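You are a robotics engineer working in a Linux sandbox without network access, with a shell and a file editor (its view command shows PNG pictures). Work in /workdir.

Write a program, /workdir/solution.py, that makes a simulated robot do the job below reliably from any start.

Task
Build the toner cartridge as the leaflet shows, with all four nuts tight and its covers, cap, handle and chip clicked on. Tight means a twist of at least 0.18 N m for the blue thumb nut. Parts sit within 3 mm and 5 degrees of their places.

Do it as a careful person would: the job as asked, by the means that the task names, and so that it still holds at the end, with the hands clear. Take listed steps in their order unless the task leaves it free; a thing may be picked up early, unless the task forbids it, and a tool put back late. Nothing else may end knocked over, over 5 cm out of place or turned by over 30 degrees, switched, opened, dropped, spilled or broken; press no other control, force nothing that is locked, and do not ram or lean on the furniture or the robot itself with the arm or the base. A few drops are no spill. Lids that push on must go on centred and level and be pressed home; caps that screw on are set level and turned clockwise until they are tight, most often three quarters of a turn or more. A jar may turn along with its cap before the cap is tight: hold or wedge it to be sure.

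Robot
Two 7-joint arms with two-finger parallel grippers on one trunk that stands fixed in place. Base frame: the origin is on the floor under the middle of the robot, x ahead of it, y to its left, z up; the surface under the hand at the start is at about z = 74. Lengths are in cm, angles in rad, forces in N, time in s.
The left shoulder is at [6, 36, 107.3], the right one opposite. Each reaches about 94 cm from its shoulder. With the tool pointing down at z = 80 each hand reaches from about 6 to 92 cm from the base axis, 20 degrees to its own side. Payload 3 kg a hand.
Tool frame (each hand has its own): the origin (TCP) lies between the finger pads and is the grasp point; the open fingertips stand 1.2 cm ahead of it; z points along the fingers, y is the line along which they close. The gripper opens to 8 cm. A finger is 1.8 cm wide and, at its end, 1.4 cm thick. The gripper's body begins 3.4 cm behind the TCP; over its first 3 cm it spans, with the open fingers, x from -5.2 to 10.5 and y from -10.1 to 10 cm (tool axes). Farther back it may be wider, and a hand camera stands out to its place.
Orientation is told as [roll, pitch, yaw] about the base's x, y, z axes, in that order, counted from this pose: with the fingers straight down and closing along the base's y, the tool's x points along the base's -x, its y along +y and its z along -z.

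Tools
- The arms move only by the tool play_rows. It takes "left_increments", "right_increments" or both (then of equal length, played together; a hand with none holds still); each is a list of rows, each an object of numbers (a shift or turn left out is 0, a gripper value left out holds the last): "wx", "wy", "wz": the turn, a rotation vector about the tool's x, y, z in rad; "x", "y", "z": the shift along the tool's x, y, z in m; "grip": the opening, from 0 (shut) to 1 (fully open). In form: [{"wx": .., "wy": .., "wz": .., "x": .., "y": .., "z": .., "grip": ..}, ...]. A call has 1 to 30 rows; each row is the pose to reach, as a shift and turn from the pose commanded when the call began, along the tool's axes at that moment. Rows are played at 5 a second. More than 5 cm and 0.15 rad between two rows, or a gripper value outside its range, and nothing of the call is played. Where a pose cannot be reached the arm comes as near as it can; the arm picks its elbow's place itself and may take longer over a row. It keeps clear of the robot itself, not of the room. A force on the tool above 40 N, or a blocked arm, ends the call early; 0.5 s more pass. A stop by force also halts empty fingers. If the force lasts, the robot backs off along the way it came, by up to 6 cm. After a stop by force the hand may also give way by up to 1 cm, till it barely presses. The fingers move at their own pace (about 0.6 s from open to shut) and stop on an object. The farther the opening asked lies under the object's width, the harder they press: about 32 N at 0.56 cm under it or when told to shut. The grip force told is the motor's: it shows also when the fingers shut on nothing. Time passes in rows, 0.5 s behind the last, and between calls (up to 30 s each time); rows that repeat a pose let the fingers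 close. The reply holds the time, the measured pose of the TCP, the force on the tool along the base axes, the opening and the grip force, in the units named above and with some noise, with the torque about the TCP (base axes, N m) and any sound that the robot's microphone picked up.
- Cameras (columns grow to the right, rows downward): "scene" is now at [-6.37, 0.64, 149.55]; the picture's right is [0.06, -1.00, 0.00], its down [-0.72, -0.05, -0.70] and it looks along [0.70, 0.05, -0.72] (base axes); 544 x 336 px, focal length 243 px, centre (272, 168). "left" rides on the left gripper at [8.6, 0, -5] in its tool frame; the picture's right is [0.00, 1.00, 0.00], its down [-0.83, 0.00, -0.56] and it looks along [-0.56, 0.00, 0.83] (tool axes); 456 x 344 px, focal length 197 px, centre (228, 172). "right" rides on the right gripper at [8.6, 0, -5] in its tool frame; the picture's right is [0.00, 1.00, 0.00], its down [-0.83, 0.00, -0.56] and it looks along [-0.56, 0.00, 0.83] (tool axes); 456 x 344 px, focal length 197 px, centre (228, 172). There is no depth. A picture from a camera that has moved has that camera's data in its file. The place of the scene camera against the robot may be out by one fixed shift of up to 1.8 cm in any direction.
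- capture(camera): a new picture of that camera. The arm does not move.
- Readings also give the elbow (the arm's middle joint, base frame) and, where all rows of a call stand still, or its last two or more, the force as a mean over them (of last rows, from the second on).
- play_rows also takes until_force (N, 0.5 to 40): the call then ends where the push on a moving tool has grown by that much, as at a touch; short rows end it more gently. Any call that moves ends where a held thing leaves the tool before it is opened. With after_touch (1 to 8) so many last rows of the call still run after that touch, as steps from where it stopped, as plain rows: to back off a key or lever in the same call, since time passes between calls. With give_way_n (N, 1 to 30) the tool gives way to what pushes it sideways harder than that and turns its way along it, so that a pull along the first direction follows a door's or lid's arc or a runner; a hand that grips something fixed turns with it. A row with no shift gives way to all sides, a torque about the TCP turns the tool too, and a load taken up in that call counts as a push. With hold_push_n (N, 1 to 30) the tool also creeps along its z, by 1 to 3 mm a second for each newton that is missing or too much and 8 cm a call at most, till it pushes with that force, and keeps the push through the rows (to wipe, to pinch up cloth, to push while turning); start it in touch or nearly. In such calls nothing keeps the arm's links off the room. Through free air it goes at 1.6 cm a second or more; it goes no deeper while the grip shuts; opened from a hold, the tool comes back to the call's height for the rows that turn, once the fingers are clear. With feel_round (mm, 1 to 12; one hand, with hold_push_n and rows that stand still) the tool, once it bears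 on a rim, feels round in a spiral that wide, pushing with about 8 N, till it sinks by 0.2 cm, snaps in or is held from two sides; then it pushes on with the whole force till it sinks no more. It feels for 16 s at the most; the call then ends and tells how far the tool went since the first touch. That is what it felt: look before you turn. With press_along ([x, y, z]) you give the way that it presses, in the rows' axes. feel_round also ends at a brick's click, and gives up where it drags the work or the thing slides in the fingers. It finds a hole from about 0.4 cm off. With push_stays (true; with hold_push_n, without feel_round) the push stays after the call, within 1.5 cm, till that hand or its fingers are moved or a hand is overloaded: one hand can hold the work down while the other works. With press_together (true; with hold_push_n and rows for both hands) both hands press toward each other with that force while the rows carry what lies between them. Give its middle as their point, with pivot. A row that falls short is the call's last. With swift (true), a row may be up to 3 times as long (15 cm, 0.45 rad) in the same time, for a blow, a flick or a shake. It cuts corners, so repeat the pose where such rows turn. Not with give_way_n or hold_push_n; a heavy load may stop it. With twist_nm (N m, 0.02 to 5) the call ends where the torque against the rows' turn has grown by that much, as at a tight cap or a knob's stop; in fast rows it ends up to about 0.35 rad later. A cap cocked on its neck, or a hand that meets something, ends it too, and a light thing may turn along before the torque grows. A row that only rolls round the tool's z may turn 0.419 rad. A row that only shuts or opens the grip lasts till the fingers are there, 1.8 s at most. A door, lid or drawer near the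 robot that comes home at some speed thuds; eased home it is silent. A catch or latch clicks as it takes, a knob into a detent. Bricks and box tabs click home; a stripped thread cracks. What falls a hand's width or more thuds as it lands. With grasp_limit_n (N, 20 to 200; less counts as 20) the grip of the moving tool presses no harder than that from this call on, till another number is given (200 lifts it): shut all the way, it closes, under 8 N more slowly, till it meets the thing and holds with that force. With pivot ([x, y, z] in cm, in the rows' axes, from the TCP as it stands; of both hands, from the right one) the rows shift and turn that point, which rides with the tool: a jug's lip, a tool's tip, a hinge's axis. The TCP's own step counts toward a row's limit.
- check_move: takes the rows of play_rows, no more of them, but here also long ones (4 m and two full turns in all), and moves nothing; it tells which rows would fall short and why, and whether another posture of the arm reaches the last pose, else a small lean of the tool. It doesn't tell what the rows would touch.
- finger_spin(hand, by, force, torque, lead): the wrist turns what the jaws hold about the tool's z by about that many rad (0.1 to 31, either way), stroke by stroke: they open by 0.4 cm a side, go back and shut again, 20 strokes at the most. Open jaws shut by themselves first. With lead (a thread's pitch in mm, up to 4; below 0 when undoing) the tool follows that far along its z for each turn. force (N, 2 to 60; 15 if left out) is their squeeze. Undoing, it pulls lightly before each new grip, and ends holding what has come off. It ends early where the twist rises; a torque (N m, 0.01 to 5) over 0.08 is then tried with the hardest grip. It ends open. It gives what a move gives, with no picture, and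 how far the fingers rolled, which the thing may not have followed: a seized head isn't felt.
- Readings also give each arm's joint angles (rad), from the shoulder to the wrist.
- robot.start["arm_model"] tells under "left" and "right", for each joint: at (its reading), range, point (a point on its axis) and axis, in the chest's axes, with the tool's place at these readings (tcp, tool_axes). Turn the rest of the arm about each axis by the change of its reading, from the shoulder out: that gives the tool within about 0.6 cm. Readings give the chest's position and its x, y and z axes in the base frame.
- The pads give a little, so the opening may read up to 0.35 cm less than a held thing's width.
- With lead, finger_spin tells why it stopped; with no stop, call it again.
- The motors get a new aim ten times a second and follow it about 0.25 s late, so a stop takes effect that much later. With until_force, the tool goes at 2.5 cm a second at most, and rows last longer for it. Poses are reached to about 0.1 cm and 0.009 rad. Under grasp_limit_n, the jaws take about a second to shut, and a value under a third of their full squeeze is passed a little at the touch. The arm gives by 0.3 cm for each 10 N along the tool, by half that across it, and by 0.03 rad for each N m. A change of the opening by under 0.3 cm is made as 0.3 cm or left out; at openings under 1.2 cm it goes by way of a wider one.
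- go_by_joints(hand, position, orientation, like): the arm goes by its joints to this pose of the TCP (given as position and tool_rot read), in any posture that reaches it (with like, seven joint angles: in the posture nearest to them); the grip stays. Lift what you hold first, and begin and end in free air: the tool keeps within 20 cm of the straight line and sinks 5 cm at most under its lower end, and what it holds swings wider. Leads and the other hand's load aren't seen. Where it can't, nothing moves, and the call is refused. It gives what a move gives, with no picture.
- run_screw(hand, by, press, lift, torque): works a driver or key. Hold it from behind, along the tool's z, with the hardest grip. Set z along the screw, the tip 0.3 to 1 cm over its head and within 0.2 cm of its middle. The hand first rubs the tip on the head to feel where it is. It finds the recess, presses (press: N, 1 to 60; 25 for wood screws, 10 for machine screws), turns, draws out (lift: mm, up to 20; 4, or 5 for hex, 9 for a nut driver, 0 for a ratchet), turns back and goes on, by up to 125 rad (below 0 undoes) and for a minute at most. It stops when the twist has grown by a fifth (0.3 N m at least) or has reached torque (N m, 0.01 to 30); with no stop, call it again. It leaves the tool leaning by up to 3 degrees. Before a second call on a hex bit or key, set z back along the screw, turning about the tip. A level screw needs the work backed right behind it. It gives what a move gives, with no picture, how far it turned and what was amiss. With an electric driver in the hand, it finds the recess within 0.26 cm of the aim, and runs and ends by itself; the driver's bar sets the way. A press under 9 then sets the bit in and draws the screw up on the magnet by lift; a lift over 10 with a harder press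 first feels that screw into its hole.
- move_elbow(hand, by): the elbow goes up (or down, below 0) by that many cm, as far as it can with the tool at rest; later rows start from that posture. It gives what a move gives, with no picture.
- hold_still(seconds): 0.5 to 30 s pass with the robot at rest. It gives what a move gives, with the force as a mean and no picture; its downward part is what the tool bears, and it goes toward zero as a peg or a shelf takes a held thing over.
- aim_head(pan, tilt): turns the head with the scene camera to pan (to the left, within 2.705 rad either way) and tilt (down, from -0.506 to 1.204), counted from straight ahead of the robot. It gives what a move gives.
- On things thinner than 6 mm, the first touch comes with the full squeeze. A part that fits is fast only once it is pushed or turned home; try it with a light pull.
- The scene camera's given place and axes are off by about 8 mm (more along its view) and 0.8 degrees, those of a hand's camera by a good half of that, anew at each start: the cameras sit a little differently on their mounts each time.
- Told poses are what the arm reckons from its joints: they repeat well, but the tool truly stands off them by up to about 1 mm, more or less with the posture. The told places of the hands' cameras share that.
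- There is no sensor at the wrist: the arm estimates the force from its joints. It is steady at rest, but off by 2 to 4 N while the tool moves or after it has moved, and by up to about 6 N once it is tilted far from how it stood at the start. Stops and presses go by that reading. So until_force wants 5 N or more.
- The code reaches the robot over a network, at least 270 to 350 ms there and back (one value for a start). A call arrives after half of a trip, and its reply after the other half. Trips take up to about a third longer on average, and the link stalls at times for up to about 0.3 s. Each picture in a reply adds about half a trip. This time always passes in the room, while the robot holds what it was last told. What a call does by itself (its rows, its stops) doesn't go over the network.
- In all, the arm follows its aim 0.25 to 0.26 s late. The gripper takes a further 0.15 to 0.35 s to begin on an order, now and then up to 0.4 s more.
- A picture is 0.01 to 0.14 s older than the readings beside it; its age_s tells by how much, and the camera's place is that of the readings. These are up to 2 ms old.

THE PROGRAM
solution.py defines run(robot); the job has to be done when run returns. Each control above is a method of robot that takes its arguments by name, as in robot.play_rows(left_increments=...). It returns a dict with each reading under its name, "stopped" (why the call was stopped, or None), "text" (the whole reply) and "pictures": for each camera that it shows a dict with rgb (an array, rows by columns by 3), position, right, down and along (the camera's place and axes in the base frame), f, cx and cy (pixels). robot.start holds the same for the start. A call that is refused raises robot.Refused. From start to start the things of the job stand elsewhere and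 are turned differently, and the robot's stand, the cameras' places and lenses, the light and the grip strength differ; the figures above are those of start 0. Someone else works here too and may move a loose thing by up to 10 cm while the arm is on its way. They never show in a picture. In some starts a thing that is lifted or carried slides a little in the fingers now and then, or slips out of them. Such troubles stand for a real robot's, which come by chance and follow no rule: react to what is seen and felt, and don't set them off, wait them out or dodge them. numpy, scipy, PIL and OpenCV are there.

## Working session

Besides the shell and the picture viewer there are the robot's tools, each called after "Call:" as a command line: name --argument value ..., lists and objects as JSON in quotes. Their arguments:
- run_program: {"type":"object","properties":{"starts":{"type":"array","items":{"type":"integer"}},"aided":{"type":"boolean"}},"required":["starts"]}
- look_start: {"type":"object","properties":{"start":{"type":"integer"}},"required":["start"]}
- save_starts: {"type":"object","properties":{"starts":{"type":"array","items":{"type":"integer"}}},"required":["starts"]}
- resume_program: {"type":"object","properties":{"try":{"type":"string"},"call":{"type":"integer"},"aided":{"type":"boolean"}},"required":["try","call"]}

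Start 0 reads:
clock: 0.0
left_position: [51.54, 31.21, 106.46]
left_tool_rot: [0.0, 0.0, 0.0]
left_ft_force: [0.0, 0.0, 0.0]
left_moment: [0.0, 0.0, 0.0]
left_opening: 8.01
left_finger_force: 0.1
left_joint angles: [0.016, -0.26, 0.084, 2.374, 0.026, 1.028, 0.086]
left_elbow: [5.78, 35.29, 140.01]
right_position: [53.01, -15.4, 108.24]
right_tool_rot: [0.0, 0.0, 0.0]
right_ft_force: [0.0, 0.0, 0.0]
right_moment: [0.0, 0.0, 0.0]
right_opening: 8.01
right_finger_force: 0.2
right_joint angles: [0.314, -0.11, 0.096, 2.168, 0.012, 1.084, 0.403]
right_elbow: [10.2, -33.8, 139.59]
chest position: [-0.01, 0.0, 107.28]
chest axes: [[1.0, 0.0004, 0.0], [-0.0004, 1.0, 0.0], [0.0, 0.0, 1.0]]
head pan, tilt: [0.065, 0.799]
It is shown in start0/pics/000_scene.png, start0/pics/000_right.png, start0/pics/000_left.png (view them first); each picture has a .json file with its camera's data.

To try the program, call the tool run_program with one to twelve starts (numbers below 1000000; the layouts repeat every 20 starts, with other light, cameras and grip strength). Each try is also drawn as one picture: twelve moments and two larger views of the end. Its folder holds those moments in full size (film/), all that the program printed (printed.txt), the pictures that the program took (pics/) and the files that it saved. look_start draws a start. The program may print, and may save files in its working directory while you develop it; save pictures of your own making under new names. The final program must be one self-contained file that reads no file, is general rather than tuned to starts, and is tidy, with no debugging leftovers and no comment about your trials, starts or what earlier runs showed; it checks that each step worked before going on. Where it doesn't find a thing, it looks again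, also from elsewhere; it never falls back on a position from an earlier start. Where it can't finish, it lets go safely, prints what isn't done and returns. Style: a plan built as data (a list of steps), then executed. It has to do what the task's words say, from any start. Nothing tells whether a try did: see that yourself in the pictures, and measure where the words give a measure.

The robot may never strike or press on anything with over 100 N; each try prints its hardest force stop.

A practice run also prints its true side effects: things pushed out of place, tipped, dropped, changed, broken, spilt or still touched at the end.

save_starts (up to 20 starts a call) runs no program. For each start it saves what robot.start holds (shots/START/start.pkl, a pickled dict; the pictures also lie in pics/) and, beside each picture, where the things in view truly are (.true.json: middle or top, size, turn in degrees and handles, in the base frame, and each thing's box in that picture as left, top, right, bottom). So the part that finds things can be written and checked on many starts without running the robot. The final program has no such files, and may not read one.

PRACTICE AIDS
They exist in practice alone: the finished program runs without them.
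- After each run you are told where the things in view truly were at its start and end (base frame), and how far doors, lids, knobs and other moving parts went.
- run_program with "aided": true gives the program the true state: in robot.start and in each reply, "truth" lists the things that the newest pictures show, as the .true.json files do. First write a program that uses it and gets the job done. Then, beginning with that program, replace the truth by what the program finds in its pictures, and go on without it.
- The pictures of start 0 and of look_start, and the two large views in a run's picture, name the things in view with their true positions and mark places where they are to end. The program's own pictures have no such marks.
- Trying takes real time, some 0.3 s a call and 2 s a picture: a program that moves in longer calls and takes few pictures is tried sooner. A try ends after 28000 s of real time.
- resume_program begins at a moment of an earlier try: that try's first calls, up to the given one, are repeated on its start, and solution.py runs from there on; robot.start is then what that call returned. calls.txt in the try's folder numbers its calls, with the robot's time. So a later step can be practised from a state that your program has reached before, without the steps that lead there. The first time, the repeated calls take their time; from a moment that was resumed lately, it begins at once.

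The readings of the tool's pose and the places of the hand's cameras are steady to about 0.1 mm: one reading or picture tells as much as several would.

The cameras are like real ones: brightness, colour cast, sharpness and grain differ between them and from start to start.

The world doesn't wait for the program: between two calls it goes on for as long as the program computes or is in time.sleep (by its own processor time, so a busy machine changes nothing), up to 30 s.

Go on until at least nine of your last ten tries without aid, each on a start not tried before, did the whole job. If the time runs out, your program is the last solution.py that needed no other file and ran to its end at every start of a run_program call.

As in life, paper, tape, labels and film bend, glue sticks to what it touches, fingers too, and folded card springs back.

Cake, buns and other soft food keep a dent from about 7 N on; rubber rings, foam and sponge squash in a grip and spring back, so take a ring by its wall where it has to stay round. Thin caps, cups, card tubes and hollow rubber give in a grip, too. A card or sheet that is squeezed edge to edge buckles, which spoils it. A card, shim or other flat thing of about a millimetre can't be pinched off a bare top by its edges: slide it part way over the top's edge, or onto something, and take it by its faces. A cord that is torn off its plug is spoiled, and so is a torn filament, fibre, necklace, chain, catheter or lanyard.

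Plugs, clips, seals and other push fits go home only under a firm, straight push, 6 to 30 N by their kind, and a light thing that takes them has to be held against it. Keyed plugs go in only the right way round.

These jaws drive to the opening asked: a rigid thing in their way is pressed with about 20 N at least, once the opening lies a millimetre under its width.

```bash
cd /workdir; ls -laR . | head -50; nproc; free -g; python3 -V; pip list 2>/dev/null
```

```text
.:
total 16
drwxr-xr-x  4 agent agent 4096 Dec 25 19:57 .
drwxr-xr-x 22 root  root  4096 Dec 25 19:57 ..
drwxr-xr-x  2 agent agent 4096 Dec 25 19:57 pics
drwxr-xr-x  3 agent agent 4096 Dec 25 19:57 start0

./pics:
total 8
drwxr-xr-x 2 agent agent 4096 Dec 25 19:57 .
drwxr-xr-x 4 agent agent 4096 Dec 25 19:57 ..

./start0:
total 12
drwxr-xr-x 3 agent agent 4096 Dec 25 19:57 .
drwxr-xr-x 4 agent agent 4096 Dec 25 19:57 ..
drwxr-xr-x 2 agent agent 4096 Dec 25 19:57 pics

./start0/pics:
total 788
drwxr-xr-x 2 agent agent   4096 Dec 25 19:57 .
drwxr-xr-x 3 agent agent   4096 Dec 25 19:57 ..
-rw-r--r-- 1 agent agent    195 Jan  1  1970 000_left.json
-rw-r--r-- 1 agent agent 243481 Jan  1  1970 000_left.png
-rw-r--r-- 1 agent agent    195 Jan  1  1970 000_right.json
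-rw-r--r-- 1 agent agent 237522 Jan  1  1970 000_right.png
-rw-r--r-- 1 agent agent    195 Jan  1  1970 000_scene.json
-rw-r--r-- 1 agent agent 301033 Jan  1  1970 000_scene.png
2
               total        used        free      shared  buff/cache   available
Mem:               3           0           3           0           0           3
Swap:              0           0           0
Python 3.13.15
```

View /workdir/start0/pics/000_scene.png

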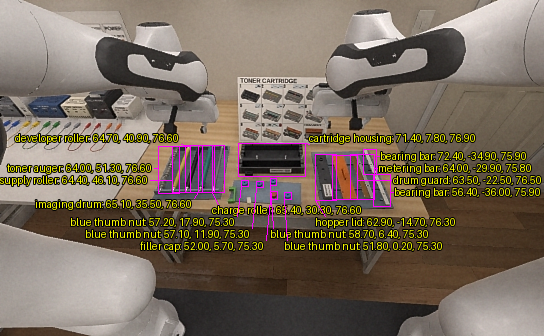

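View /workdir/start0/pics/000_right.png

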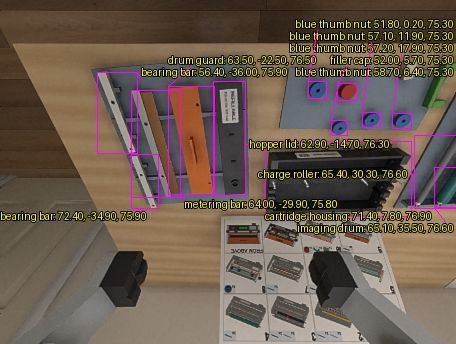

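View /workdir/start0/pics/000_left.png

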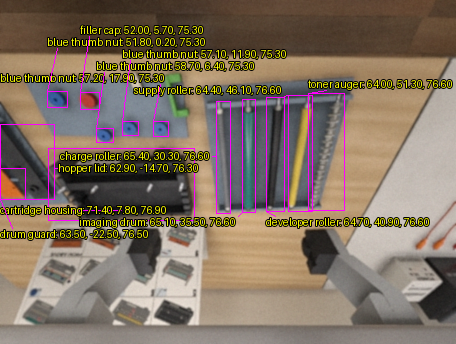

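Call:
save_starts --starts '[0,1,2,3,4,5,6,7,8,9,10,11,12,13,14,15,16,17,18,19]'

```text
shots/0: start.pkl, pics/000_scene.true.json, pics/000_right.true.json, pics/000_left.true.json
shots/1: start.pkl, pics/000_scene.true.json, pics/000_right.true.json, pics/000_left.true.json
shots/2: start.pkl, pics/000_scene.true.json, pics/000_right.true.json, pics/000_left.true.json
shots/3: start.pkl, pics/000_scene.true.json, pics/000_right.true.json, pics/000_left.true.json
shots/4: start.pkl, pics/000_scene.true.json, pics/000_right.true.json, pics/000_left.true.json
shots/5: start.pkl, pics/000_scene.true.json, pics/000_right.true.json, pics/000_left.true.json
shots/6: start.pkl, pics/000_scene.true.json, pics/000_right.true.json, pics/000_left.true.json
shots/7: start.pkl, pics/000_scene.true.json, pics/000_right.true.json, pics/000_left.true.json
shots/8: start.pkl, pics/000_scene.true.json, pics/000_right.true.json, pics/000_left.true.json
shots/9: start.pkl, pics/000_scene.true.json, pics/000_right.true.json, pics/000_left.true.json
shots/10: start.pkl, pics/000_scene.true.json, pics/000_right.true.json, pics/000_left.true.json
shots/11: start.pkl, pics/000_scene.true.json, pics/000_right.true.json, pics/000_left.true.json
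shots/12: start.pkl, pics/000_scene.true.json, pics/000_right.true.json, pics/000_left.true.json
shots/13: start.pkl, pics/000_scene.true.json, pics/000_right.true.json, pics/000_left.true.json
shots/14: start.pkl, pics/000_scene.true.json, pics/000_right.true.json, pics/000_left.true.json
shots/15: start.pkl, pics/000_scene.true.json, pics/000_right.true.json, pics/000_left.true.json
shots/16: start.pkl, pics/000_scene.true.json, pics/000_right.true.json, pics/000_left.true.json
shots/17: start.pkl, pics/000_scene.true.json, pics/000_right.true.json, pics/000_left.true.json
shots/18: start.pkl, pics/000_scene.true.json, pics/000_right.true.json, pics/000_left.true.json
shots/19: start.pkl, pics/000_scene.true.json, pics/000_right.true.json, pics/000_left.true.json
```

```bash
cd /workdir; cat start0/pics/*.json; python3 -c "
import numpy, scipy, cv2, PIL; print(numpy.__version__, scipy.__version__, cv2.__version__, PIL.__version__)"; python3 -c "import matplotlib" ; python3 -c "import torch"; python3 -c "import sklearn"; python3 -c "import numba"; which gcc g++ cc; df -h .
```

```text
{"position": [42.94, 31.17, 111.56], "right": [-0.0006, 1.0, -0.0018], "down": [0.8259, 0.0015, 0.5639], "along": [0.5639, -0.0012, -0.8259], "f": 196.6, "cx": 228.0, "cy": 172.0, "age_s": 0.025}{"position": [44.39, -15.39, 113.27], "right": [-0.0002, 1.0, -0.0019], "down": [0.8266, 0.0012, 0.5629], "along": [0.5629, -0.0014, -0.8266], "f": 196.6, "cx": 228.0, "cy": 172.0, "age_s": 0.04}{"position": [-6.37, 0.64, 149.55], "right": [0.0647, -0.9979, 0.0], "down": [-0.7158, -0.0464, -0.6968], "along": [0.6953, 0.0451, -0.7173], "f": 242.9, "cx": 272.0, "cy": 168.0, "age_s": 0.021}2.3.5 1.16.1 4.12.0 12.3.0
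Filesystem      Size  Used Avail Use% Mounted on
/dev/vda        252G  1.4G   80G   2% /Traceback (most recent call last):
  File "<string>", line 1, in <module>
    import matplotlib
ModuleNotFoundError: No module named 'matplotlib'
Traceback (most recent call last):
  File "<string>", line 1, in <module>
    import torch
ModuleNotFoundError: No module named 'torch'
Traceback (most recent call last):
  File "<string>", line 1, in <module>
    import sklearn
ModuleNotFoundError: No module named 'sklearn'
Traceback (most recent call last):
  File "<string>", line 1, in <module>
    import numba
ModuleNotFoundError: No module named 'numba'
which: no gcc in (/usr/local/sbin:/usr/local/bin:/usr/sbin:/usr/bin:/sbin:/bin)
which: no g++ in (/usr/local/sbin:/usr/local/bin:/usr/sbin:/usr/bin:/sbin:/bin)
which: no cc in (/usr/local/sbin:/usr/local/bin:/usr/sbin:/usr/bin:/sbin:/bin)
```

```bash
cd /workdir; ls shots/0/pics; cat shots/0/pics/000_scene.true.json; echo; python3 -c "
import pickle
d=pickle.load(open('shots/0/start.pkl','rb'))
for k,v in d.items():
    if k=='pictures':
        print({c:{a:(b if a!='rgb' else b.shape) for a,b in p.items()} for c,p in v.items()})
    else: print(k,':',v)
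"
```

```text
000_left.json
000_left.png
000_left.true.json
000_right.json
000_right.png
000_right.true.json
000_scene.json
000_scene.png
000_scene.true.json
{"time_s": 0.0, "things": [{"name": "cartridge housing", "centre": [71.4, 7.8, 76.9], "size": [28.0, 17.3, 5.9], "yaw": -87.0, "tilt": 0, "foot_top_z": [74.0, 79.9], "handles": [[64.7, 7.5, 77.0]], "box": [238, 143, 305, 176]}, {"name": "toner auger", "centre": [64.0, 51.3, 76.6], "size": [27.8, 2.1, 2.1], "yaw": 4.0, "tilt": 0, "foot_top_z": [75.5, 77.6], "box": [158, 146, 179, 193]}, {"name": "supply roller", "centre": [64.4, 46.1, 76.6], "size": [27.8, 1.6, 1.6], "yaw": 4.0, "tilt": 0, "foot_top_z": [75.8, 77.4], "box": [172, 146, 190, 192]}, {"name": "developer roller", "centre": [64.7, 40.9, 76.6], "size": [27.8, 2.0, 2.0], "yaw": 4.0, "tilt": 0, "foot_top_z": [75.6, 77.6], "box": [185, 145, 202, 192]}, {"name": "imaging drum", "centre": [65.1, 35.5, 76.6], "size": [27.8, 2.4, 2.4], "yaw": 4.0, "tilt": 0, "foot_top_z": [75.4, 77.8], "box": [198, 145, 214, 192]}, {"name": "charge roller", "centre": [65.4, 30.3, 76.6], "size": [27.8, 1.3, 1.3], "yaw": 4.0, "tilt": 0, "foot_top_z": [76.0, 77.2], "box": [212, 145, 224, 192]}, {"name": "metering bar", "centre": [64.0, -29.9, 75.8], "size": [24.6, 3.4, 0.6], "yaw": 4.0, "tilt": 0, "foot_top_z": [75.5, 76.1], "box": [350, 154, 374, 199]}, {"name": "bearing bar", "centre": [56.4, -36.0, 75.9], "size": [1.4, 15.1, 0.8], "yaw": -86.0, "tilt": 0, "foot_top_z": [75.5, 76.3], "box": [373, 174, 390, 206]}, {"name": "bearing bar", "centre": [72.4, -34.9, 75.9], "size": [1.4, 15.1, 0.8], "yaw": -86.0, "tilt": 0, "foot_top_z": [75.5, 76.3], "box": [363, 149, 376, 174]}, {"name": "hopper lid", "centre": [62.9, -14.7, 76.3], "size": [24.9, 4.9, 1.6], "yaw": 4.0, "tilt": 0, "foot_top_z":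 [75.5, 77.1], "box": [315, 154, 336, 200]}, {"name": "drum guard", "centre": [63.5, -22.5, 76.5], "size": [24.4, 5.3, 2.0], "yaw": 4.0, "tilt": 0, "foot_top_z": [75.5, 77.5], "box": [332, 155, 357, 199]}, {"name": "blue thumb nut", "centre": [57.2, 17.9, 75.3], "size": [2.6, 2.6, 1.5], "yaw": -91.0, "tilt": 0, "foot_top_z": [74.6, 76.1], "box": [241, 180, 248, 186]}, {"name": "blue thumb nut", "centre": [58.7, 6.4, 75.3], "size": [2.6, 2.6, 1.5], "yaw": 8.0, "tilt": 0, "foot_top_z": [74.6, 76.1], "box": [270, 178, 276, 185]}, {"name": "blue thumb nut", "centre": [57.1, 11.9, 75.3], "size": [2.6, 2.6, 1.5], "yaw": -91.0, "tilt": 0, "foot_top_z": [74.6, 76.1], "box": [256, 181, 263, 187]}, {"name": "blue thumb nut", "centre": [51.8, 0.2, 75.3], "size": [2.6, 2.6, 1.5], "yaw": 23.0, "tilt": 0, "foot_top_z": [74.6, 76.1], "box": [284, 192, 291, 199]}, {"name": "filler cap", "centre": [52.0, 5.7, 75.3], "size": [2.6, 2.6, 1.5], "yaw": -149.0, "tilt": 0, "foot_top_z": [74.6, 76.1], "box": [270, 191, 277, 199]}]}
stopped : None
text : clock: 0.0
left_position: [51.54, 31.21, 106.46]
left_tool_rot: [0.0, 0.0, 0.0]
left_ft_force: [0.0, 0.0, 0.0]
left_moment: [0.0, 0.0, 0.0]
left_opening: 8.01
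left_finger_force: 0.1
left_joint angles: [0.016, -0.26, 0.084, 2.374, 0.026, 1.028, 0.086]
left_elbow: [5.78, 35.29, 140.01]
right_position: [53.01, -15.4, 108.24]
right_tool_rot: [0.0, 0.0, 0.0]
right_ft_force: [0.0, 0.0, 0.0]
right_moment: [0.0, 0.0, 0.0]
right_opening: 8.01
right_finger_force: 0.2
right_joint angles: [0.314, -0.11, 0.096, 2.168, 0.012, 1.084, 0.403]
right_elbow: [10.2, -33.8, 139.59]
chest position: [-0.01, 0.0, 107.28]
chest axes: [[1.0, 0.0004, 0.0], [-0.0004, 1.0, 0.0], [0.0, 0.0, 1.0]]
head pan, tilt: [0.065, 0.799]
clock : 0.0
left_position : [51.54, 31.21, 106.46]
left_tool_rot : [0.0, 0.0, 0.0]
left_ft_force : [0.0, 0.0, 0.0]
left_moment : [0.0, 0.0, 0.0]
left_opening : 8.01
left_finger_force : 0.1
left_joint angles : [0.016, -0.26, 0.084, 2.374, 0.026, 1.028, 0.086]
left_elbow : [5.78, 35.29, 140.01]
right_position : [53.01, -15.4, 108.24]
right_tool_rot : [0.0, 0.0, 0.0]
right_ft_force : [0.0, 0.0, 0.0]
right_moment : [0.0, 0.0, 0.0]
right_opening : 8.01
right_finger_force : 0.2
right_joint angles : [0.314, -0.11, 0.096, 2.168, 0.012, 1.084, 0.403]
right_elbow : [10.2, -33.8, 139.59]
chest position : [-0.01, 0.0, 107.28]
chest axes : [[1.0, 0.0004, 0.0], [-0.0004, 1.0, 0.0], [0.0, 0.0, 1.0]]
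head pan, tilt : [0.065, 0.799]
{'scene': {'position': array([ -6.37,   0.64, 149.55]), 'right': array([ 0.0647, -0.9979,  0.    ]), 'down': array([-0.7158, -0.0464, -0.6968]), 'along': array([ 0.6953,  0.0451, -0.7173]), 'f': 242.9, 'cx': 272.0, 'cy': 168.0, 'age_s': 0.021, 'rgb': (336, 544, 3)}, 'right': {'position': array([ 44.39, -15.39, 113.27]), 'right': array([-2.0e-04,  1.0e+00, -1.9e-03]), 'down': array([0.8266, 0.0012, 0.5629]), 'along': array([ 0.5629, -0.0014, -0.8266]), 'f': 196.6, 'cx': 228.0, 'cy': 172.0, 'age_s': 0.04, 'rgb': (344, 456, 3)}, 'left': {'position': array([ 42.94,  31.17, 111.56]), 'right': array([-6.0e-04,  1.0e+00, -1.8e-03]), 'down': array([0.8259, 0.0015, 0.5639]), 'along': array([ 0.5639, -0.0012, -0.8259]), 'f': 196.6, 'cx': 228.0, 'cy': 172.0, 'age_s': 0.025, 'rgb': (344, 456, 3)}}
arm_model : {'left': {'at': [0.01623, -0.26075, 0.0843, 2.37365, 0.02566, 1.0273, 0.085], 'range': [[-2.86234, 2.86234], [-1.72788, 1.72788], [-2.86234, 2.86234], [0.10472, 3.03687], [-2.86234, 2.86234], [-0.57596, 3.12414], [-3.64774, 2.07694]], 'point': [[6.0, 36.0, 0.0], [6.0, 36.0, 0.0], [-2.14, 36.13, 30.53], [5.79, 35.31, 32.65], [42.77, 31.96, 19.87], [42.77, 31.96, 19.87], [51.55, 31.22, 9.18]], 'axis': [[0.0, 0.0, -1.0], [0.0163, 0.9999, 0.0], [0.2577, -0.0042, -0.9662], [0.0975, 0.995, 0.0217], [-0.8531, 0.0724, 0.5167], [0.0844, 0.9964, -0.0003], [-0.0006, 0.0003, 1.0]], 'slides': [False, False, False, False, False, False, False], 'tcp': [51.55, 31.21, -0.82], 'tool_axes': [[-1.0, -0.0005, -0.0006], [-0.0005, 1.0, -0.0003], [0.0006, -0.0003, -1.0]]}, 'right': {'at': [0.31433, -0.11065, 0.09547, 2.16752, 0.01204, 1.08455, 0.40387], 'range': [[-2.86234, 2.86234], [-1.72788, 1.72788], [-2.86234, 2.86234], [0.10472, 3.03687], [-2.86234, 2.86234], [-0.57596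, 3.12414], [-3.64774, 2.07694]], 'point': [[6.0, -36.0, 0.0], [6.0, -36.0, 0.0], [2.68, -37.08, 31.41], [10.2, -33.81, 32.31], [44.93, -18.87, 21.65], [44.93, -18.87, 21.65], [53.01, -15.41, 10.94]], 'axis': [[0.0, 0.0, 1.0], [-0.3092, 0.951, 0.0], [-0.105, -0.0341, 0.9939], [-0.3979, 0.9174, -0.0105], [0.8129, 0.3472, -0.4677], [-0.3928, 0.9196, 0.0001], [-0.0004, -0.0001, -1.0]], 'slides': [False, False, False, False, False, False, False], 'tcp': [53.01, -15.41, 0.94], 'tool_axes': [[-1.0, 0.0002, 0.0004], [0.0002, 1.0, -0.0001], [-0.0004, -0.0001, -1.0]]}}
```

Call:
look_start --start 1

```text
clock: 0.0
left_position: [50.83, 15.38, 101.78]
left_tool_rot: [-0.002, 0.0, 0.002]
left_ft_force: [0.0, 0.0, 0.0]
left_moment: [0.0, 0.0, 0.0]
left_opening: 8.0
left_finger_force: 0.1
left_joint angles: [0.349, -0.096, 0.08, 2.328, 0.01, 0.908, 0.424]
left_elbow: [10.59, 33.61, 139.5]
right_position: [53.02, -27.23, 107.34]
right_tool_rot: [0.0, 0.0, 0.0]
right_ft_force: [0.0, 0.0, 0.0]
right_moment: [0.0, 0.0, 0.0]
right_opening: 8.0
right_finger_force: 0.1
right_joint angles: [0.096, -0.208, 0.084, 2.297, 0.019, 1.052, 0.168]
right_elbow: [7.5, -35.19, 139.91]
chest position: [-0.0, -0.01, 107.33]
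chest axes: [[1.0, 0.0004, 0.0], [-0.0004, 1.0, 0.0], [0.0, 0.0, 1.0]]
head pan, tilt: [-0.131, 0.801]
pictures: runs/002_start1/pics/000_scene.png, runs/002_start1/pics/000_right.png, runs/002_start1/pics/000_left.png
```

```bash
cd /workdir; cat > m.py <<'E'
import sys
from PIL import Image
def montage(files,out,cols=3,scale=1,crop=None):
    ims=[Image.open(f).convert('RGB') for f in files]
    if crop: ims=[i.crop(crop) for i in ims]
    ims=[i.resize((int(i.width*scale),int(i.height*scale)),Image.BICUBIC) for i in ims]
    w=max(i.width for i in ims);h=max(i.height for i in ims)
    rows=(len(ims)+cols-1)//cols
    M=Image.new('RGB',(w*cols,h*rows))
    for k,i in enumerate(ims): M.paste(i,((k%cols)*w,(k//cols)*h))
    M.save(out)
if __name__=='__main__':
    out=sys.argv[1];cols=int(sys.argv[2]);scale=float(sys.argv[3])
    montage(sys.argv[4:],out,cols,scale)
E
mkdir -p v; python3 -c "
from m import *
montage([f'shots/{i}/pics/000_scene.png' for i in range(20)],'v/a.png',4,1.3,(110,60,440,250))"
python3 - <<'E'
import json
for s in range(20):
    T={}
    t=json.load(open(f'/workdir/shots/{s}/pics/000_scene.true.json'))['things']
    print(s,'; '.join(f"{x['name'][:9]} {x['centre'][0]:.0f},{x['centre'][1]:.0f},{x['centre'][2]} y{x['yaw']:.0f}" for x in t))
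E
```

```text
0 cartridge 71,8,76.9 y-87; toner aug 64,51,76.6 y4; supply ro 64,46,76.6 y4; developer 65,41,76.6 y4; imaging d 65,36,76.6 y4; charge ro 65,30,76.6 y4; metering  64,-30,75.8 y4; bearing b 56,-36,75.9 y-86; bearing b 72,-35,75.9 y-86; hopper li 63,-15,76.3 y4; drum guar 64,-22,76.5 y4; blue thum 57,18,75.3 y-91; blue thum 59,6,75.3 y8; blue thum 57,12,75.3 y-91; blue thum 52,0,75.3 y23; filler ca 52,6,75.3 y-149
1 cartridge 76,-9,76.9 y-93; toner aug 71,36,76.6 y-1; supply ro 71,30,76.6 y-1; developer 71,25,76.6 y-1; imaging d 71,20,76.6 y-1; charge ro 71,15,76.6 y-1; metering  68,-45,75.8 y2; bearing b 61,-51,75.9 y-88; bearing b 77,-50,75.9 y-88; hopper li 68,-30,76.3 y2; drum guar 79,-38,76.2 y-4; blue thum 53,5,75.0 y109; blue thum 62,-9,75.3 y-90; blue thum 62,-3,75.3 y-90; blue thum 61,-15,75.3 y26; filler ca 57,-2,75.3 y-96
2 cartridge 72,12,76.9 y-99; toner aug 64,56,76.6 y-1; supply ro 64,51,76.6 y-1; developer 64,46,76.6 y-1; imaging d 64,40,76.6 y-1; charge ro 64,35,76.6 y-1; metering  64,-25,75.8 y-7; bearing b 55,-30,75.9 y-97; bearing b 71,-32,75.9 y-97; hopper li 66,-10,76.3 y-7; drum guar 65,-18,76.5 y-7; blue thum 54,25,75.3 y35; blue thum 50,2,75.3 y84; blue thum 56,16,75.3 y-5; blue thum 56,2,75.3 y27; filler ca 48,6,75.1 y44
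3 cartridge 70,5,76.9 y-90; toner aug 65,50,76.6 y0; supply ro 65,45,76.6 y0; developer 65,40,76.6 y0; imaging d 65,34,76.6 y0; charge ro 65,29,76.6 y0; metering  67,-31,75.8 y0; bearing b 59,-36,75.9 y-90; bearing b 75,-36,75.9 y-90; hopper li 67,-15,76.3 y0; drum guar 67,-23,76.5 y0; blue thum 57,18,75.3 y-90; blue thum 57,6,75.3 y-90; blue thum 57,12,75.3 y-90; blue thum 53,12,75.3 y139; filler ca 53,-4,75.3 y-146
4 cartridge 71,6,76.9 y-93; toner aug 67,46,76.6 y1; supply ro 67,41,76.6 y1; developer 67,36,76.6 y1; imaging d 67,31,76.6 y1; charge ro 67,25,76.6 y1; metering  65,-35,75.8 y-2; bearing b 56,-40,75.9 y-92; bearing b 72,-41,75.9 y-92; hopper li 65,-20,76.3 y-2; drum guar 65,-28,76.5 y-2; blue thum 54,-3,75.3 y-12; blue thum 57,7,75.3 y-90; blue thum 56,-8,75.3 y-139; filler ca 50,-5,75.3 y-95; carrying  52,4,76.0 y-90
5 cartridge 72,6,76.9 y-97; toner aug 63,51,76.6 y3; supply ro 64,46,76.6 y3; developer 64,41,76.6 y3; imaging d 64,36,76.6 y3; charge ro 64,30,76.6 y3; metering  66,-30,75.8 y-3; bearing b 58,-36,75.9 y-93; bearing b 74,-37,75.9 y-93; hopper li 67,-15,76.3 y-3; drum guar 67,-23,76.5 y-3; blue thum 56,25,75.3 y8; blue thum 57,6,75.3 y-90; blue thum 52,23,75.1 y-143; blue thum 55,-6,75.0 y83; filler ca 52,1,75.3 y-130
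6 cartridge 74,4,76.9 y-85; toner aug 65,45,76.6 y0; supply ro 65,40,76.6 y0; developer 65,35,76.6 y0; imaging d 65,29,76.6 y0; charge ro 65,24,76.6 y0; metering  65,-32,75.8 y0; bearing b 57,-38,75.9 y-90; bearing b 73,-38,75.9 y-90; hopper li 65,-17,76.3 y0; drum guar 65,-25,76.5 y0; blue thum 56,12,75.3 y-162; blue thum 61,1,75.0 y-96; blue thum 57,7,75.3 y-90; blue thum 54,-11,75.0 y64; filler ca 50,-4,75.3 y-179
7 cartridge 73,2,76.9 y-88; toner aug 64,46,76.6 y1; supply ro 64,41,76.6 y1; developer 64,35,76.6 y1; imaging d 64,30,76.6 y1; charge ro 65,25,76.6 y1; metering  65,-33,75.8 y-3; bearing b 56,-38,75.9 y-93; bearing b 72,-39,75.9 y-93; hopper li 65,-18,76.3 y-3; drum guar 65,-26,76.5 y-3; blue thum 54,11,75.3 y20; blue thum 59,4,75.3 y46; blue thum 53,7,75.3 y57; blue thum 48,7,75.0 y-20; filler ca 52,-6,75.3 y-90
8 cartridge 78,10,76.9 y-89; toner aug 70,50,76.6 y0; supply ro 70,45,76.6 y0; developer 70,40,76.6 y0; imaging d 70,34,76.6 y0; charge ro 70,29,76.6 y0; metering  70,-30,75.8 y3; bearing b 62,-36,75.9 y-87; bearing b 78,-35,75.9 y-87; hopper li 69,-15,76.3 y3; drum guar 70,-23,76.5 y3; blue thum 63,6,75.3 y-106; blue thum 61,22,75.3 y52; blue thum 58,8,75.3 y73; blue thum 57,-5,75.3 y4; filler ca 61,-2,75.3 y24
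9 cartridge 76,4,76.9 y-89; toner aug 69,46,76.6 y-1; supply ro 69,41,76.6 y-1; developer 69,36,76.6 y-1; imaging d 69,31,76.6 y-1; charge ro 69,26,76.6 y-1; metering  71,-35,75.8 y-1; bearing b 63,-40,75.9 y-91; bearing b 79,-40,75.9 y-91; hopper li 72,-19,76.3 y-1; drum guar 72,-27,76.5 y-1; blue thum 62,13,75.3 y-90; blue thum 62,1,75.3 y-90; blue thum 62,7,75.3 y-90; blue thum 62,-5,75.3 y-90; filler ca 56,-9,75.3 y-115
10 cartridge 72,3,76.9 y-87; toner aug 65,46,76.6 y-1; supply ro 65,41,76.6 y-1; developer 64,36,76.6 y-1; imaging d 64,30,76.6 y-1; charge ro 64,25,76.6 y-1; metering  64,-34,75.8 y-6; bearing b 56,-39,75.9 y-96; bearing b 72,-41,75.9 y-96; hopper li 66,-19,76.3 y-6; drum guar 73,-28,76.5 y169; blue thum 54,17,75.3 y-41; blue thum 48,16,74.8 y66; blue thum 56,-4,75.3 y50; blue thum 52,12,75.3 y118; filler ca 49,-3,75.3 y-107
11 cartridge 75,14,76.9 y-88; toner aug 64,56,76.6 y2; supply ro 64,50,76.6 y2; developer 64,45,76.6 y2; imaging d 64,40,76.6 y2; charge ro 64,35,76.6 y2; metering  65,-22,75.8 y0; bearing b 57,-28,75.9 y-90; bearing b 73,-28,75.9 y-90; hopper li 65,-7,76.3 y0; drum guar 65,-15,76.5 y0; blue thum 56,25,75.3 y30; blue thum 57,11,75.3 y-90; blue thum 57,17,75.3 y-90; blue thum 57,5,75.3 y-90; filler ca 56,-1,75.1 y84
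12 cartridge 75,6,76.9 y-91; toner aug 63,46,76.6 y1; supply ro 63,41,76.6 y1; developer 63,36,76.6 y1; imaging d 63,30,76.6 y1; charge ro 63,25,76.6 y1; metering  63,-35,75.8 y-2; bearing b 55,-40,75.9 y-92; bearing b 71,-41,75.9 y-92; hopper li 64,-20,76.3 y-2; drum guar 63,-28,76.5 y-2; blue thum 60,3,75.3 y-162; blue thum 48,12,74.8 y157; blue thum 57,19,75.0 y105; blue thum 57,-5,75.3 y-90; filler ca 48,-8,75.1 y-9
13 cartridge 73,4,76.9 y-97; toner aug 64,46,76.6 y4; supply ro 65,41,76.6 y4; developer 65,36,76.6 y4; imaging d 65,31,76.6 y4; charge ro 66,25,76.6 y4; metering  65,-32,75.8 y0; bearing b 57,-38,75.9 y-90; bearing b 73,-38,75.9 y-90; hopper li 65,-17,76.3 y0; drum guar 63,-24,76.5 y179; blue thum 56,18,75.3 y-38; blue thum 53,-3,75.3 y-152; blue thum 57,7,75.3 y-90; blue thum 57,-5,75.3 y-90; filler ca 52,-10,75.3 y166
14 cartridge 77,-2,76.9 y-91; toner aug 70,41,76.6 y-1; supply ro 70,36,76.6 y-1; developer 70,31,76.6 y-1; imaging d 70,25,76.6 y-1; charge ro 70,20,76.6 y-1; metering  69,-39,75.8 y-4; bearing b 60,-44,75.9 y-94; bearing b 76,-45,75.9 y-94; hopper li 70,-23,76.3 y-4; drum guar 69,-31,76.5 y-4; blue thum 60,14,75.0 y-157; blue thum 56,10,75.3 y120; blue thum 61,7,75.3 y-64; blue thum 62,-10,75.3 y-90; filler ca 60,1,75.3 y-143
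15 cartridge 72,6,76.9 y-88; toner aug 66,46,76.6 y1; supply ro 66,41,76.6 y1; developer 66,35,76.6 y1; imaging d 66,30,76.6 y1; charge ro 66,25,76.6 y1; metering  65,-35,75.8 y5; bearing b 57,-42,75.9 y-85; bearing b 73,-40,75.9 y-85; hopper li 64,-20,76.3 y5; drum guar 64,-28,76.5 y5; blue thum 53,17,75.3 y167; blue thum 52,-10,75.3 y92; blue thum 55,13,75.3 y63; blue thum 56,-7,75.3 y-174; filler ca 49,-5,75.3 y80
16 cartridge 74,-2,76.9 y-88; toner aug 65,41,76.6 y-1; supply ro 65,36,76.6 y-1; developer 65,31,76.6 y-1; imaging d 64,25,76.6 y-1; charge ro 64,20,76.6 y-1; metering  63,-39,75.8 y-2; bearing b 55,-44,75.9 y-92; bearing b 71,-44,75.9 y-92; hopper li 63,-23,76.3 y-2; drum guar 63,-31,76.5 y-2; blue thum 57,9,75.3 y-89; blue thum 46,5,75.3 y99; blue thum 55,1,75.3 y57; blue thum 48,-11,75.0 y-164; filler ca 53,-14,75.3 y106
17 cartridge 72,2,76.9 y-89; toner aug 65,46,76.6 y-2; supply ro 65,41,76.6 y-2; developer 64,35,76.6 y-2; imaging d 64,30,76.6 y-2; charge ro 64,25,76.6 y-2; metering  65,-34,75.8 y0; bearing b 57,-40,75.9 y-90; bearing b 73,-40,75.9 y-90; hopper li 65,-19,76.3 y0; drum guar 65,-27,76.5 y0; blue thum 53,19,75.0 y112; blue thum 48,13,74.8 y-163; blue thum 57,7,75.3 y-90; blue thum 57,-5,75.3 y-90; filler ca 51,-1,75.3 y-118
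18 cartridge 75,10,76.9 y-91; toner aug 65,50,76.6 y0; supply ro 65,45,76.6 y0; developer 65,40,76.6 y0; imaging d 65,34,76.6 y0; charge ro 65,29,76.6 y0; metering  64,-30,75.8 y1; bearing b 56,-36,75.9 y-89; bearing b 72,-35,75.9 y-89; hopper li 64,-15,76.3 y1; drum guar 64,-23,76.5 y1; blue thum 57,18,75.3 y-91; blue thum 56,10,75.3 y-30; blue thum 49,2,75.3 y-48; blue thum 54,2,75.3 y123; filler ca 52,-5,75.3 y110
19 cartridge 72,1,76.9 y-92; toner aug 67,46,76.6 y-1; supply ro 66,41,76.6 y-1; developer 66,36,76.6 y-1; imaging d 66,31,76.6 y-1; charge ro 66,25,76.6 y-1; metering  66,-35,75.8 y-3; bearing b 58,-40,75.9 y-93; bearing b 74,-41,75.9 y-93; hopper li 67,-20,76.3 y-3; drum guar 66,-28,76.5 y-3; blue thum 57,13,75.3 y-90; blue thum 56,-4,75.3 y-171; blue thum 57,7,75.3 y-90; blue thum 53,-10,75.3 y77; filler ca 48,-9,75.1 y144
```

View /workdir/v/a.png

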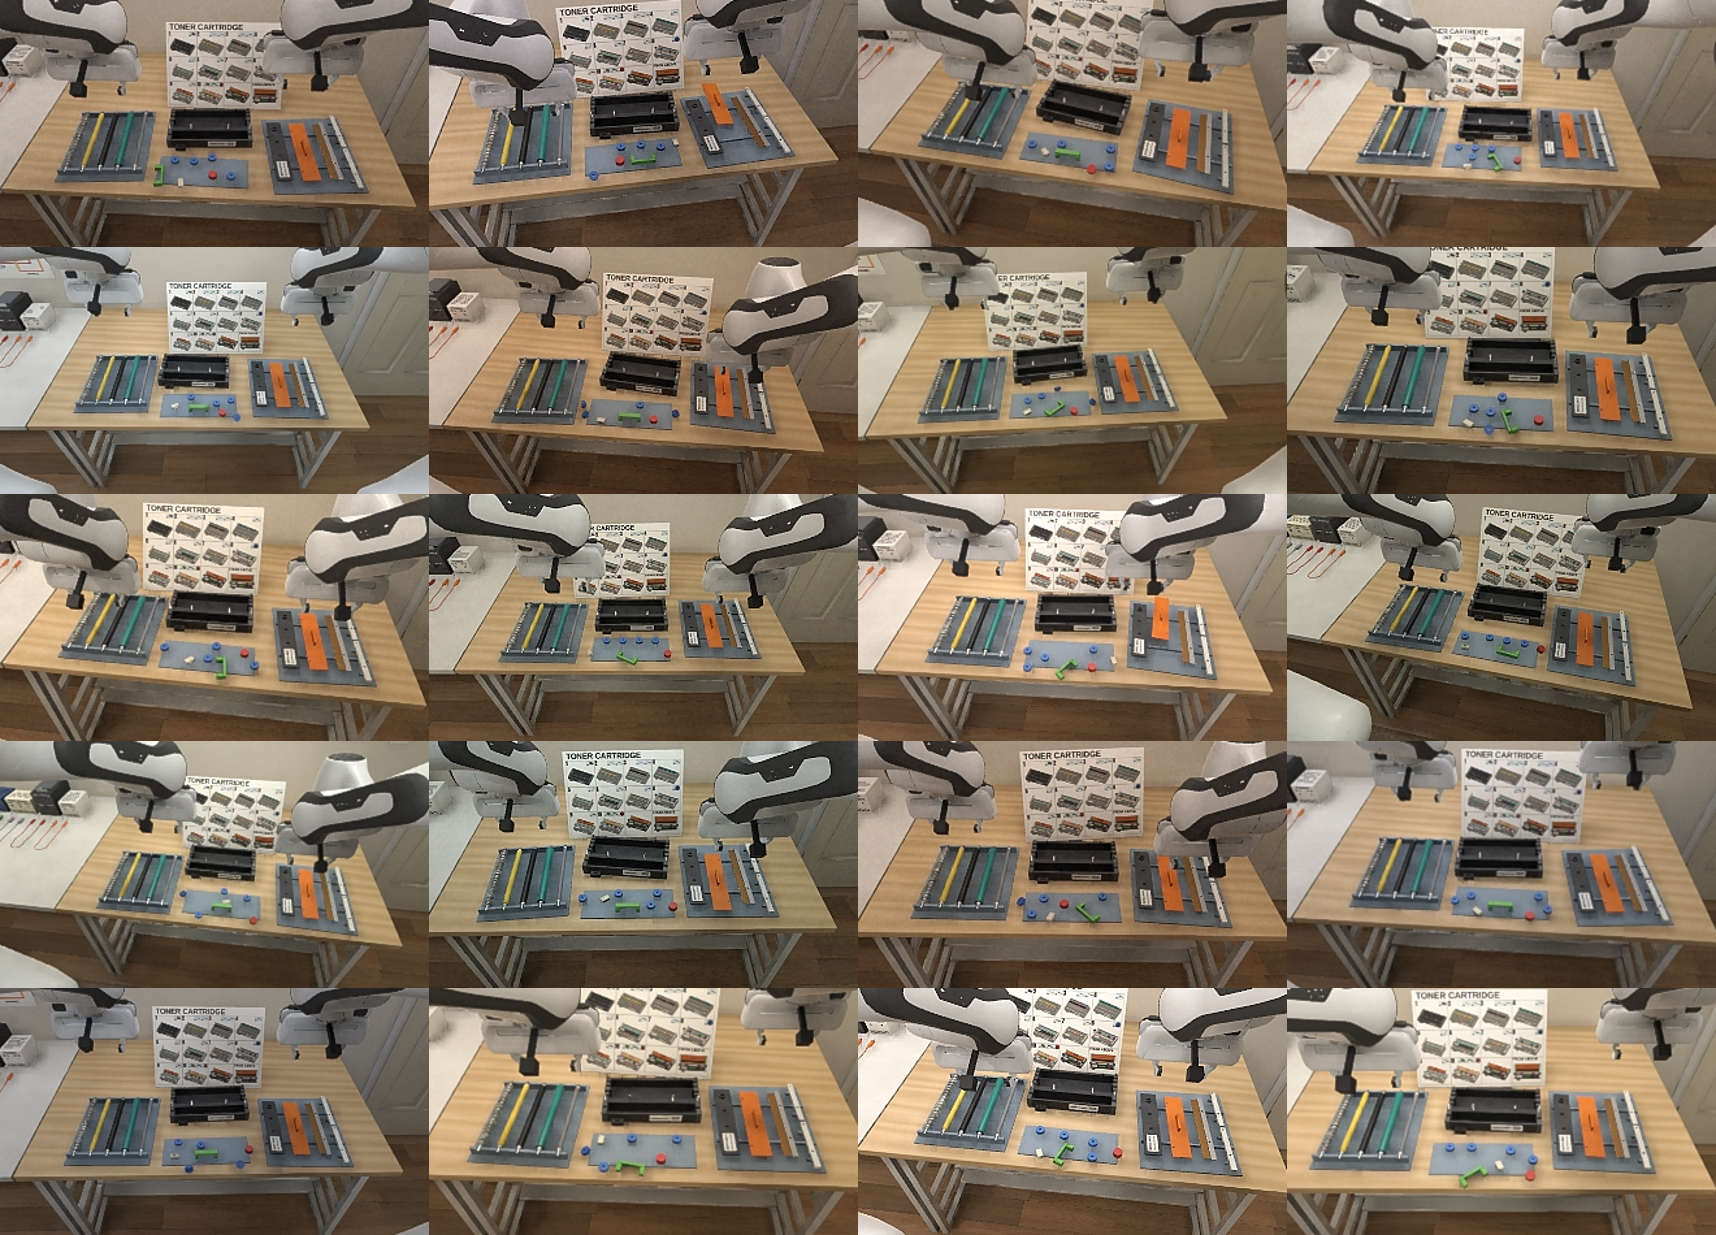

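```bash
cd /workdir; cat > lib0.py <<'E'
import numpy as np, json, pickle, cv2, time
from scipy.spatial.transform import Rotation as Rot
R0=np.diag([-1.,1.,-1.])
def rpy2R(r): return Rot.from_euler('xyz',r).as_matrix()@R0
def R2rpy(R): return Rot.from_matrix(R@R0).as_euler('xyz')
CAM=np.array([8.6,0,-5.])
class B:
    def __init__(s,robot):
        s.r=robot; s.last=robot.start; s.n=0
    def pose(s,h):
        return np.array(s.last[h+'_position'],float), rpy2R(s.last[h+'_tool_rot'])
    def rows(s,h,p,R,grip=None,v=4.0,w=0.13):
        p0,Ra=s.pose(h)
        d=Ra.T@(np.array(p,float)-p0); rv=Rot.from_matrix(Ra.T@R).as_rotvec()
        n=int(max(1,np.ceil(np.linalg.norm(d)/v),np.ceil(np.linalg.norm(rv)/w)))
        out=[]
        for i in range(1,n+1):
            t=i/n
            row=dict(x=d[0]*t/100,y=d[1]*t/100,z=d[2]*t/100,wx=rv[0]*t,wy=rv[1]*t,wz=rv[2]*t)
            if grip is not None: row['grip']=grip
            out.append(row)
        return out
    def move(s,h,p,R,grip=None,v=4.0,w=0.13,**kw):
        while True:
            rows=s.rows(h,p,R,grip,v,w)
            s.last=s.r.play_rows(**{h+'_increments':rows[:30]},**kw)
            if s.last['stopped']: print('STOP',s.last['stopped'])
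            if len(rows)<=30 or s.last['stopped']: break
        p1,R1=s.pose(h)
        print(h,'at',p1,np.round(R2rpy(R1),3),'err',np.round(p1-p,2),'F',s.last[h+'_ft_force'],'q',s.last[h+'_joint angles'],'pics',list(s.last.get('pictures',{})))
        return s.last
    def snap(s,cam,name):
        r=s.r.capture(camera=cam)
        pic=r['pictures'][cam]
        pickle.dump({'pic':pic,'truth':r.get('truth'),'r':{k:v for k,v in r.items() if k not in('pictures','truth')}},open(f'{name}.pkl','wb'))
        cv2.imwrite(f'{name}.png',pic['rgb'][::-1,::-1,::-1] if cam!='scene' else pic['rgb'][:,:,::-1])
        return pic
    def look(s,h,campos,rpy,name,**kw):
        R=rpy2R(rpy)
        s.move(h,np.array(campos)-R@CAM,R,**kw)
        return s.snap(h,name)
E
cat lib0.py > solution.py; cat >> solution.py <<'E'
def run(robot):
    b=B(robot)
    print(robot.start.get('truth'))
    b.move('left',[50,40,106],rpy2R([0,0,0]))
    print(b.last['text'])
    b.look('right',[58,8,102],[0,-0.5,0],'a0')
    b.look('right',[60,0,102],[0,-0.5,0],'a1')
    b.look('right',[60,14,98],[0,-0.5,0],'a2')
    b.look('right',[62,8,100],[0,0,0],'a3')
    b.look('right',[68,8,100],[0,0.4,0],'a4')
    print(robot.capture(camera='scene')['text'])
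E
```

```text
(no output)
```

Call:
run_program --starts '[0]' --aided true

```text
start 0: the program ran to its end; ended at 13 s after 12 calls; force stops 0; side effects: none; picture: runs/003_start0/film.png
truly, at the start (base frame, cm): cartridge housing middle [71.4, 7.8, 76.9], turned -87.0 degrees; toner auger middle [64.0, 51.3, 76.6], turned 4.0 degrees; supply roller middle [64.4, 46.1, 76.6], turned 4.0 degrees; developer roller middle [64.7, 40.9, 76.6], turned 4.0 degrees; imaging drum middle [65.1, 35.5, 76.6], turned 4.0 degrees; charge roller middle [65.4, 30.3, 76.6], turned 4.0 degrees; metering bar middle [64.0, -29.9, 75.8], turned 4.0 degrees; bearing bar middle [56.4, -36.0, 75.9], turned -86.0 degrees; bearing bar middle [72.4, -34.9, 75.9], turned -86.0 degrees; hopper lid middle [62.9, -14.7, 76.3], turned 4.0 degrees; drum guard middle [63.5, -22.5, 76.5], turned 4.0 degrees; blue thumb nut middle [57.2, 17.9, 75.3], turned -91.0 degrees; blue thumb nut middle [58.7, 6.4, 75.3], turned 8.0 degrees; blue thumb nut middle [57.1, 11.9, 75.3], turned -91.0 degrees; blue thumb nut middle [51.8, 0.2, 75.3], turned 23.0 degrees; filler cap middle [52.0, 5.7, 75.3], turned -149.0 degrees
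truly, at the end (base frame, cm): cartridge housing middle [71.4, 7.8, 76.9], turned -87.0 degrees; toner auger middle [64.0, 51.3, 76.6], turned 4.0 degrees; supply roller middle [64.4, 46.1, 76.6], turned 4.0 degrees; developer roller middle [64.7, 40.9, 76.6], turned 4.0 degrees; imaging drum middle [65.1, 35.5, 76.6], turned 4.0 degrees; charge roller middle [65.4, 30.3, 76.6], turned 4.0 degrees; bearing bar middle [56.4, -36.0, 75.9], turned -86.0 degrees; hopper lid middle [62.9, -14.7, 76.3], turned 4.0 degrees; drum guard middle [63.5, -22.5, 76.5], turned 4.0 degrees; blue thumb nut middle [57.2, 17.9, 75.3], turned -91.0 degrees; blue thumb nut middle [58.7, 6.4, 75.3], turned 8.0 degrees; blue thumb nut middle [57.1, 11.9, 75.3], turned -91.0 degrees; blue thumb nut middle [51.8, 0.2, 75.3], turned 23.0 degrees; filler cap middle [52.0, 5.7, 75.3], turned -149.0 degrees; carrying handle middle [51.1, 21.9, 75.4], turned 7.0 degrees; counter chip middle [48.8, 15.0, 75.2], turned -167.0 degrees
3, 2.0], 'yaw': 4.0, 'tilt': 0, 'foot_top_z': [75.5, 77.5]}, {'name': 'blue thumb nut', 'centre': [57.2, 17.9, 75.3], 'size': [2.6, 2.6, 1.5], 'yaw': -91.0, 'tilt': 0, 'foot_top_z': [74.6, 76.1]}, {'name': 'blue thumb nut', 'centre': [58.7, 6.4, 75.3], 'size': [2.6, 2.6, 1.5], 'yaw': 8.0, 'tilt': 0, 'foot_top_z': [74.6, 76.1]}, {'name': 'blue thumb nut', 'centre': [57.1, 11.9, 75.3], 'size': [2.6, 2.6, 1.5], 'yaw': -91.0, 'tilt': 0, 'foot_top_z': [74.6, 76.1]}, {'name': 'blue thumb nut', 'centre': [51.8, 0.2, 75.3], 'size': [2.6, 2.6, 1.5], 'yaw': 23.0, 'tilt': 0, 'foot_top_z': [74.6, 76.1]}, {'name': 'filler cap', 'centre': [52.0, 5.7, 75.3], 'size': [2.6, 2.6, 1.5], 'yaw': -149.0, 'tilt': 0, 'foot_top_z': [74.6, 76.1]}]
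left at [ 49.97  40.04 105.98] [-0.002 -0.002  0.   ] err [-0.03  0.04 -0.02] F [0.5, 0.1, 1.8] q [-0.059, -0.305, -0.031, 2.431, -0.007, 1.014, -0.086] pics []
clock: 1.3
left_position: [49.97, 40.04, 105.98]
left_tool_rot: [-0.002, -0.002, 0.0]
left_ft_force: [0.5, 0.1, 1.8]
left_moment: [0.05, -0.02, -0.09]
left_opening: 8.01
left_finger_force: 0.0
left_joint angles: [-0.059, -0.305, -0.031, 2.431, -0.007, 1.014, -0.086]
left_elbow: [4.43, 36.19, 139.92]
right_position: [53.0, -15.41, 108.25]
right_tool_rot: [0.0, 0.0, 0.0]
right_ft_force: [-2.4, 0.4, 0.7]
right_moment: [-0.05, -0.25, -0.03]
right_opening: 8.01
right_finger_force: 0.0
right_joint angles: [0.314, -0.11, 0.096, 2.168, 0.012, 1.084, 0.403]
right_elbow: [10.2, -33.8, 139.59]
left joints allow a turn about the tool's z of: [4.363, -2.269]
chest position: [-0.02, -0.01, 107.28]
chest axes: [[1.0, 0.0, 0.0001], [0.0, 1.0, 0.0001], [-0.0001, -0.0001, 1.0]]
head pan, tilt: [0.065, 0.799]
right at [ 67.9    7.95 101.76] [-0.002 -0.494 -0.004] err [-0.04 -0.05  0.02] F [-2.0, -1.2, 0.1] q [0.581, 0.534, 0.089, 1.576, -0.541, 0.702, 1.012] pics []
right at [7.0010e+01 3.0000e-02 1.0171e+02] [ 0.002 -0.508  0.007] err [ 0.07  0.03 -0.03] F [-1.1, 0.1, 1.3] q [0.471, 0.442, 0.073, 1.74, -0.524, 0.572, 0.911] pics []
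right at [69.94 14.03 97.77] [-0.005 -0.497  0.   ] err [-0.    0.03  0.03] F [-0.4, -0.1, 0.9] q [0.66, 0.77, 0.068, 1.283, -0.536, 0.771, 1.031] pics []
right at [70.64  7.99 94.93] [ 0.007  0.004 -0.002] err [ 0.04 -0.01 -0.07] F [-1.2, -0.6, -2.2] q [0.464, 0.948, 0.248, 0.944, -0.202, 1.269, 0.674] pics []
right at [71.36  7.99 94.26] [ 0.002  0.087 -0.003] err [-2.61 -0.01  2.21] F [0.4, -0.8, 0.1] q [0.511, 1.213, 0.253, 0.459, -0.185, 1.552, 0.623] pics []
taken
```

```bash
cd /workdir; ls -R runs/003_start0; cat runs/003_start0/calls.txt; python3 m.py v/a.png 2 2 runs/003_start0/a[0-3].png
```

```text
runs/003_start0:
a0.pkl
a0.png
a1.pkl
a1.png
a2.pkl
a2.png
a3.pkl
a3.png
a4.pkl
a4.png
calls.txt
film
film.png
pics
printed.txt
solution.py

runs/003_start0/film:
00_0s.png
01_0s.png
02_6s.png
03_6s.png
04_6s.png
05_12s.png
06_12s.png
07_13s.png
08_13s.png
09_13s.png
10_13s.png
11_13s.png

runs/003_start0/pics:
000_left.json
000_left.png
000_right.json
000_right.png
000_scene.json
000_scene.png
003_right.json
003_right.png
006_right.json
006_right.png
008_right.json
008_right.png
010_right.json
010_right.png
013_right.json
013_right.png
014_scene.json
014_scene.png
1 1.3 s play_rows
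2 3.8 s play_rows
3 4.1 s capture
4 5.7 s play_rows
5 6.0 s capture
6 7.8 s play_rows
7 8.1 s capture
8 10.1 s play_rows
9 10.4 s capture
10 11.8 s play_rows
11 12.1 s capture
12 12.6 s capture
```

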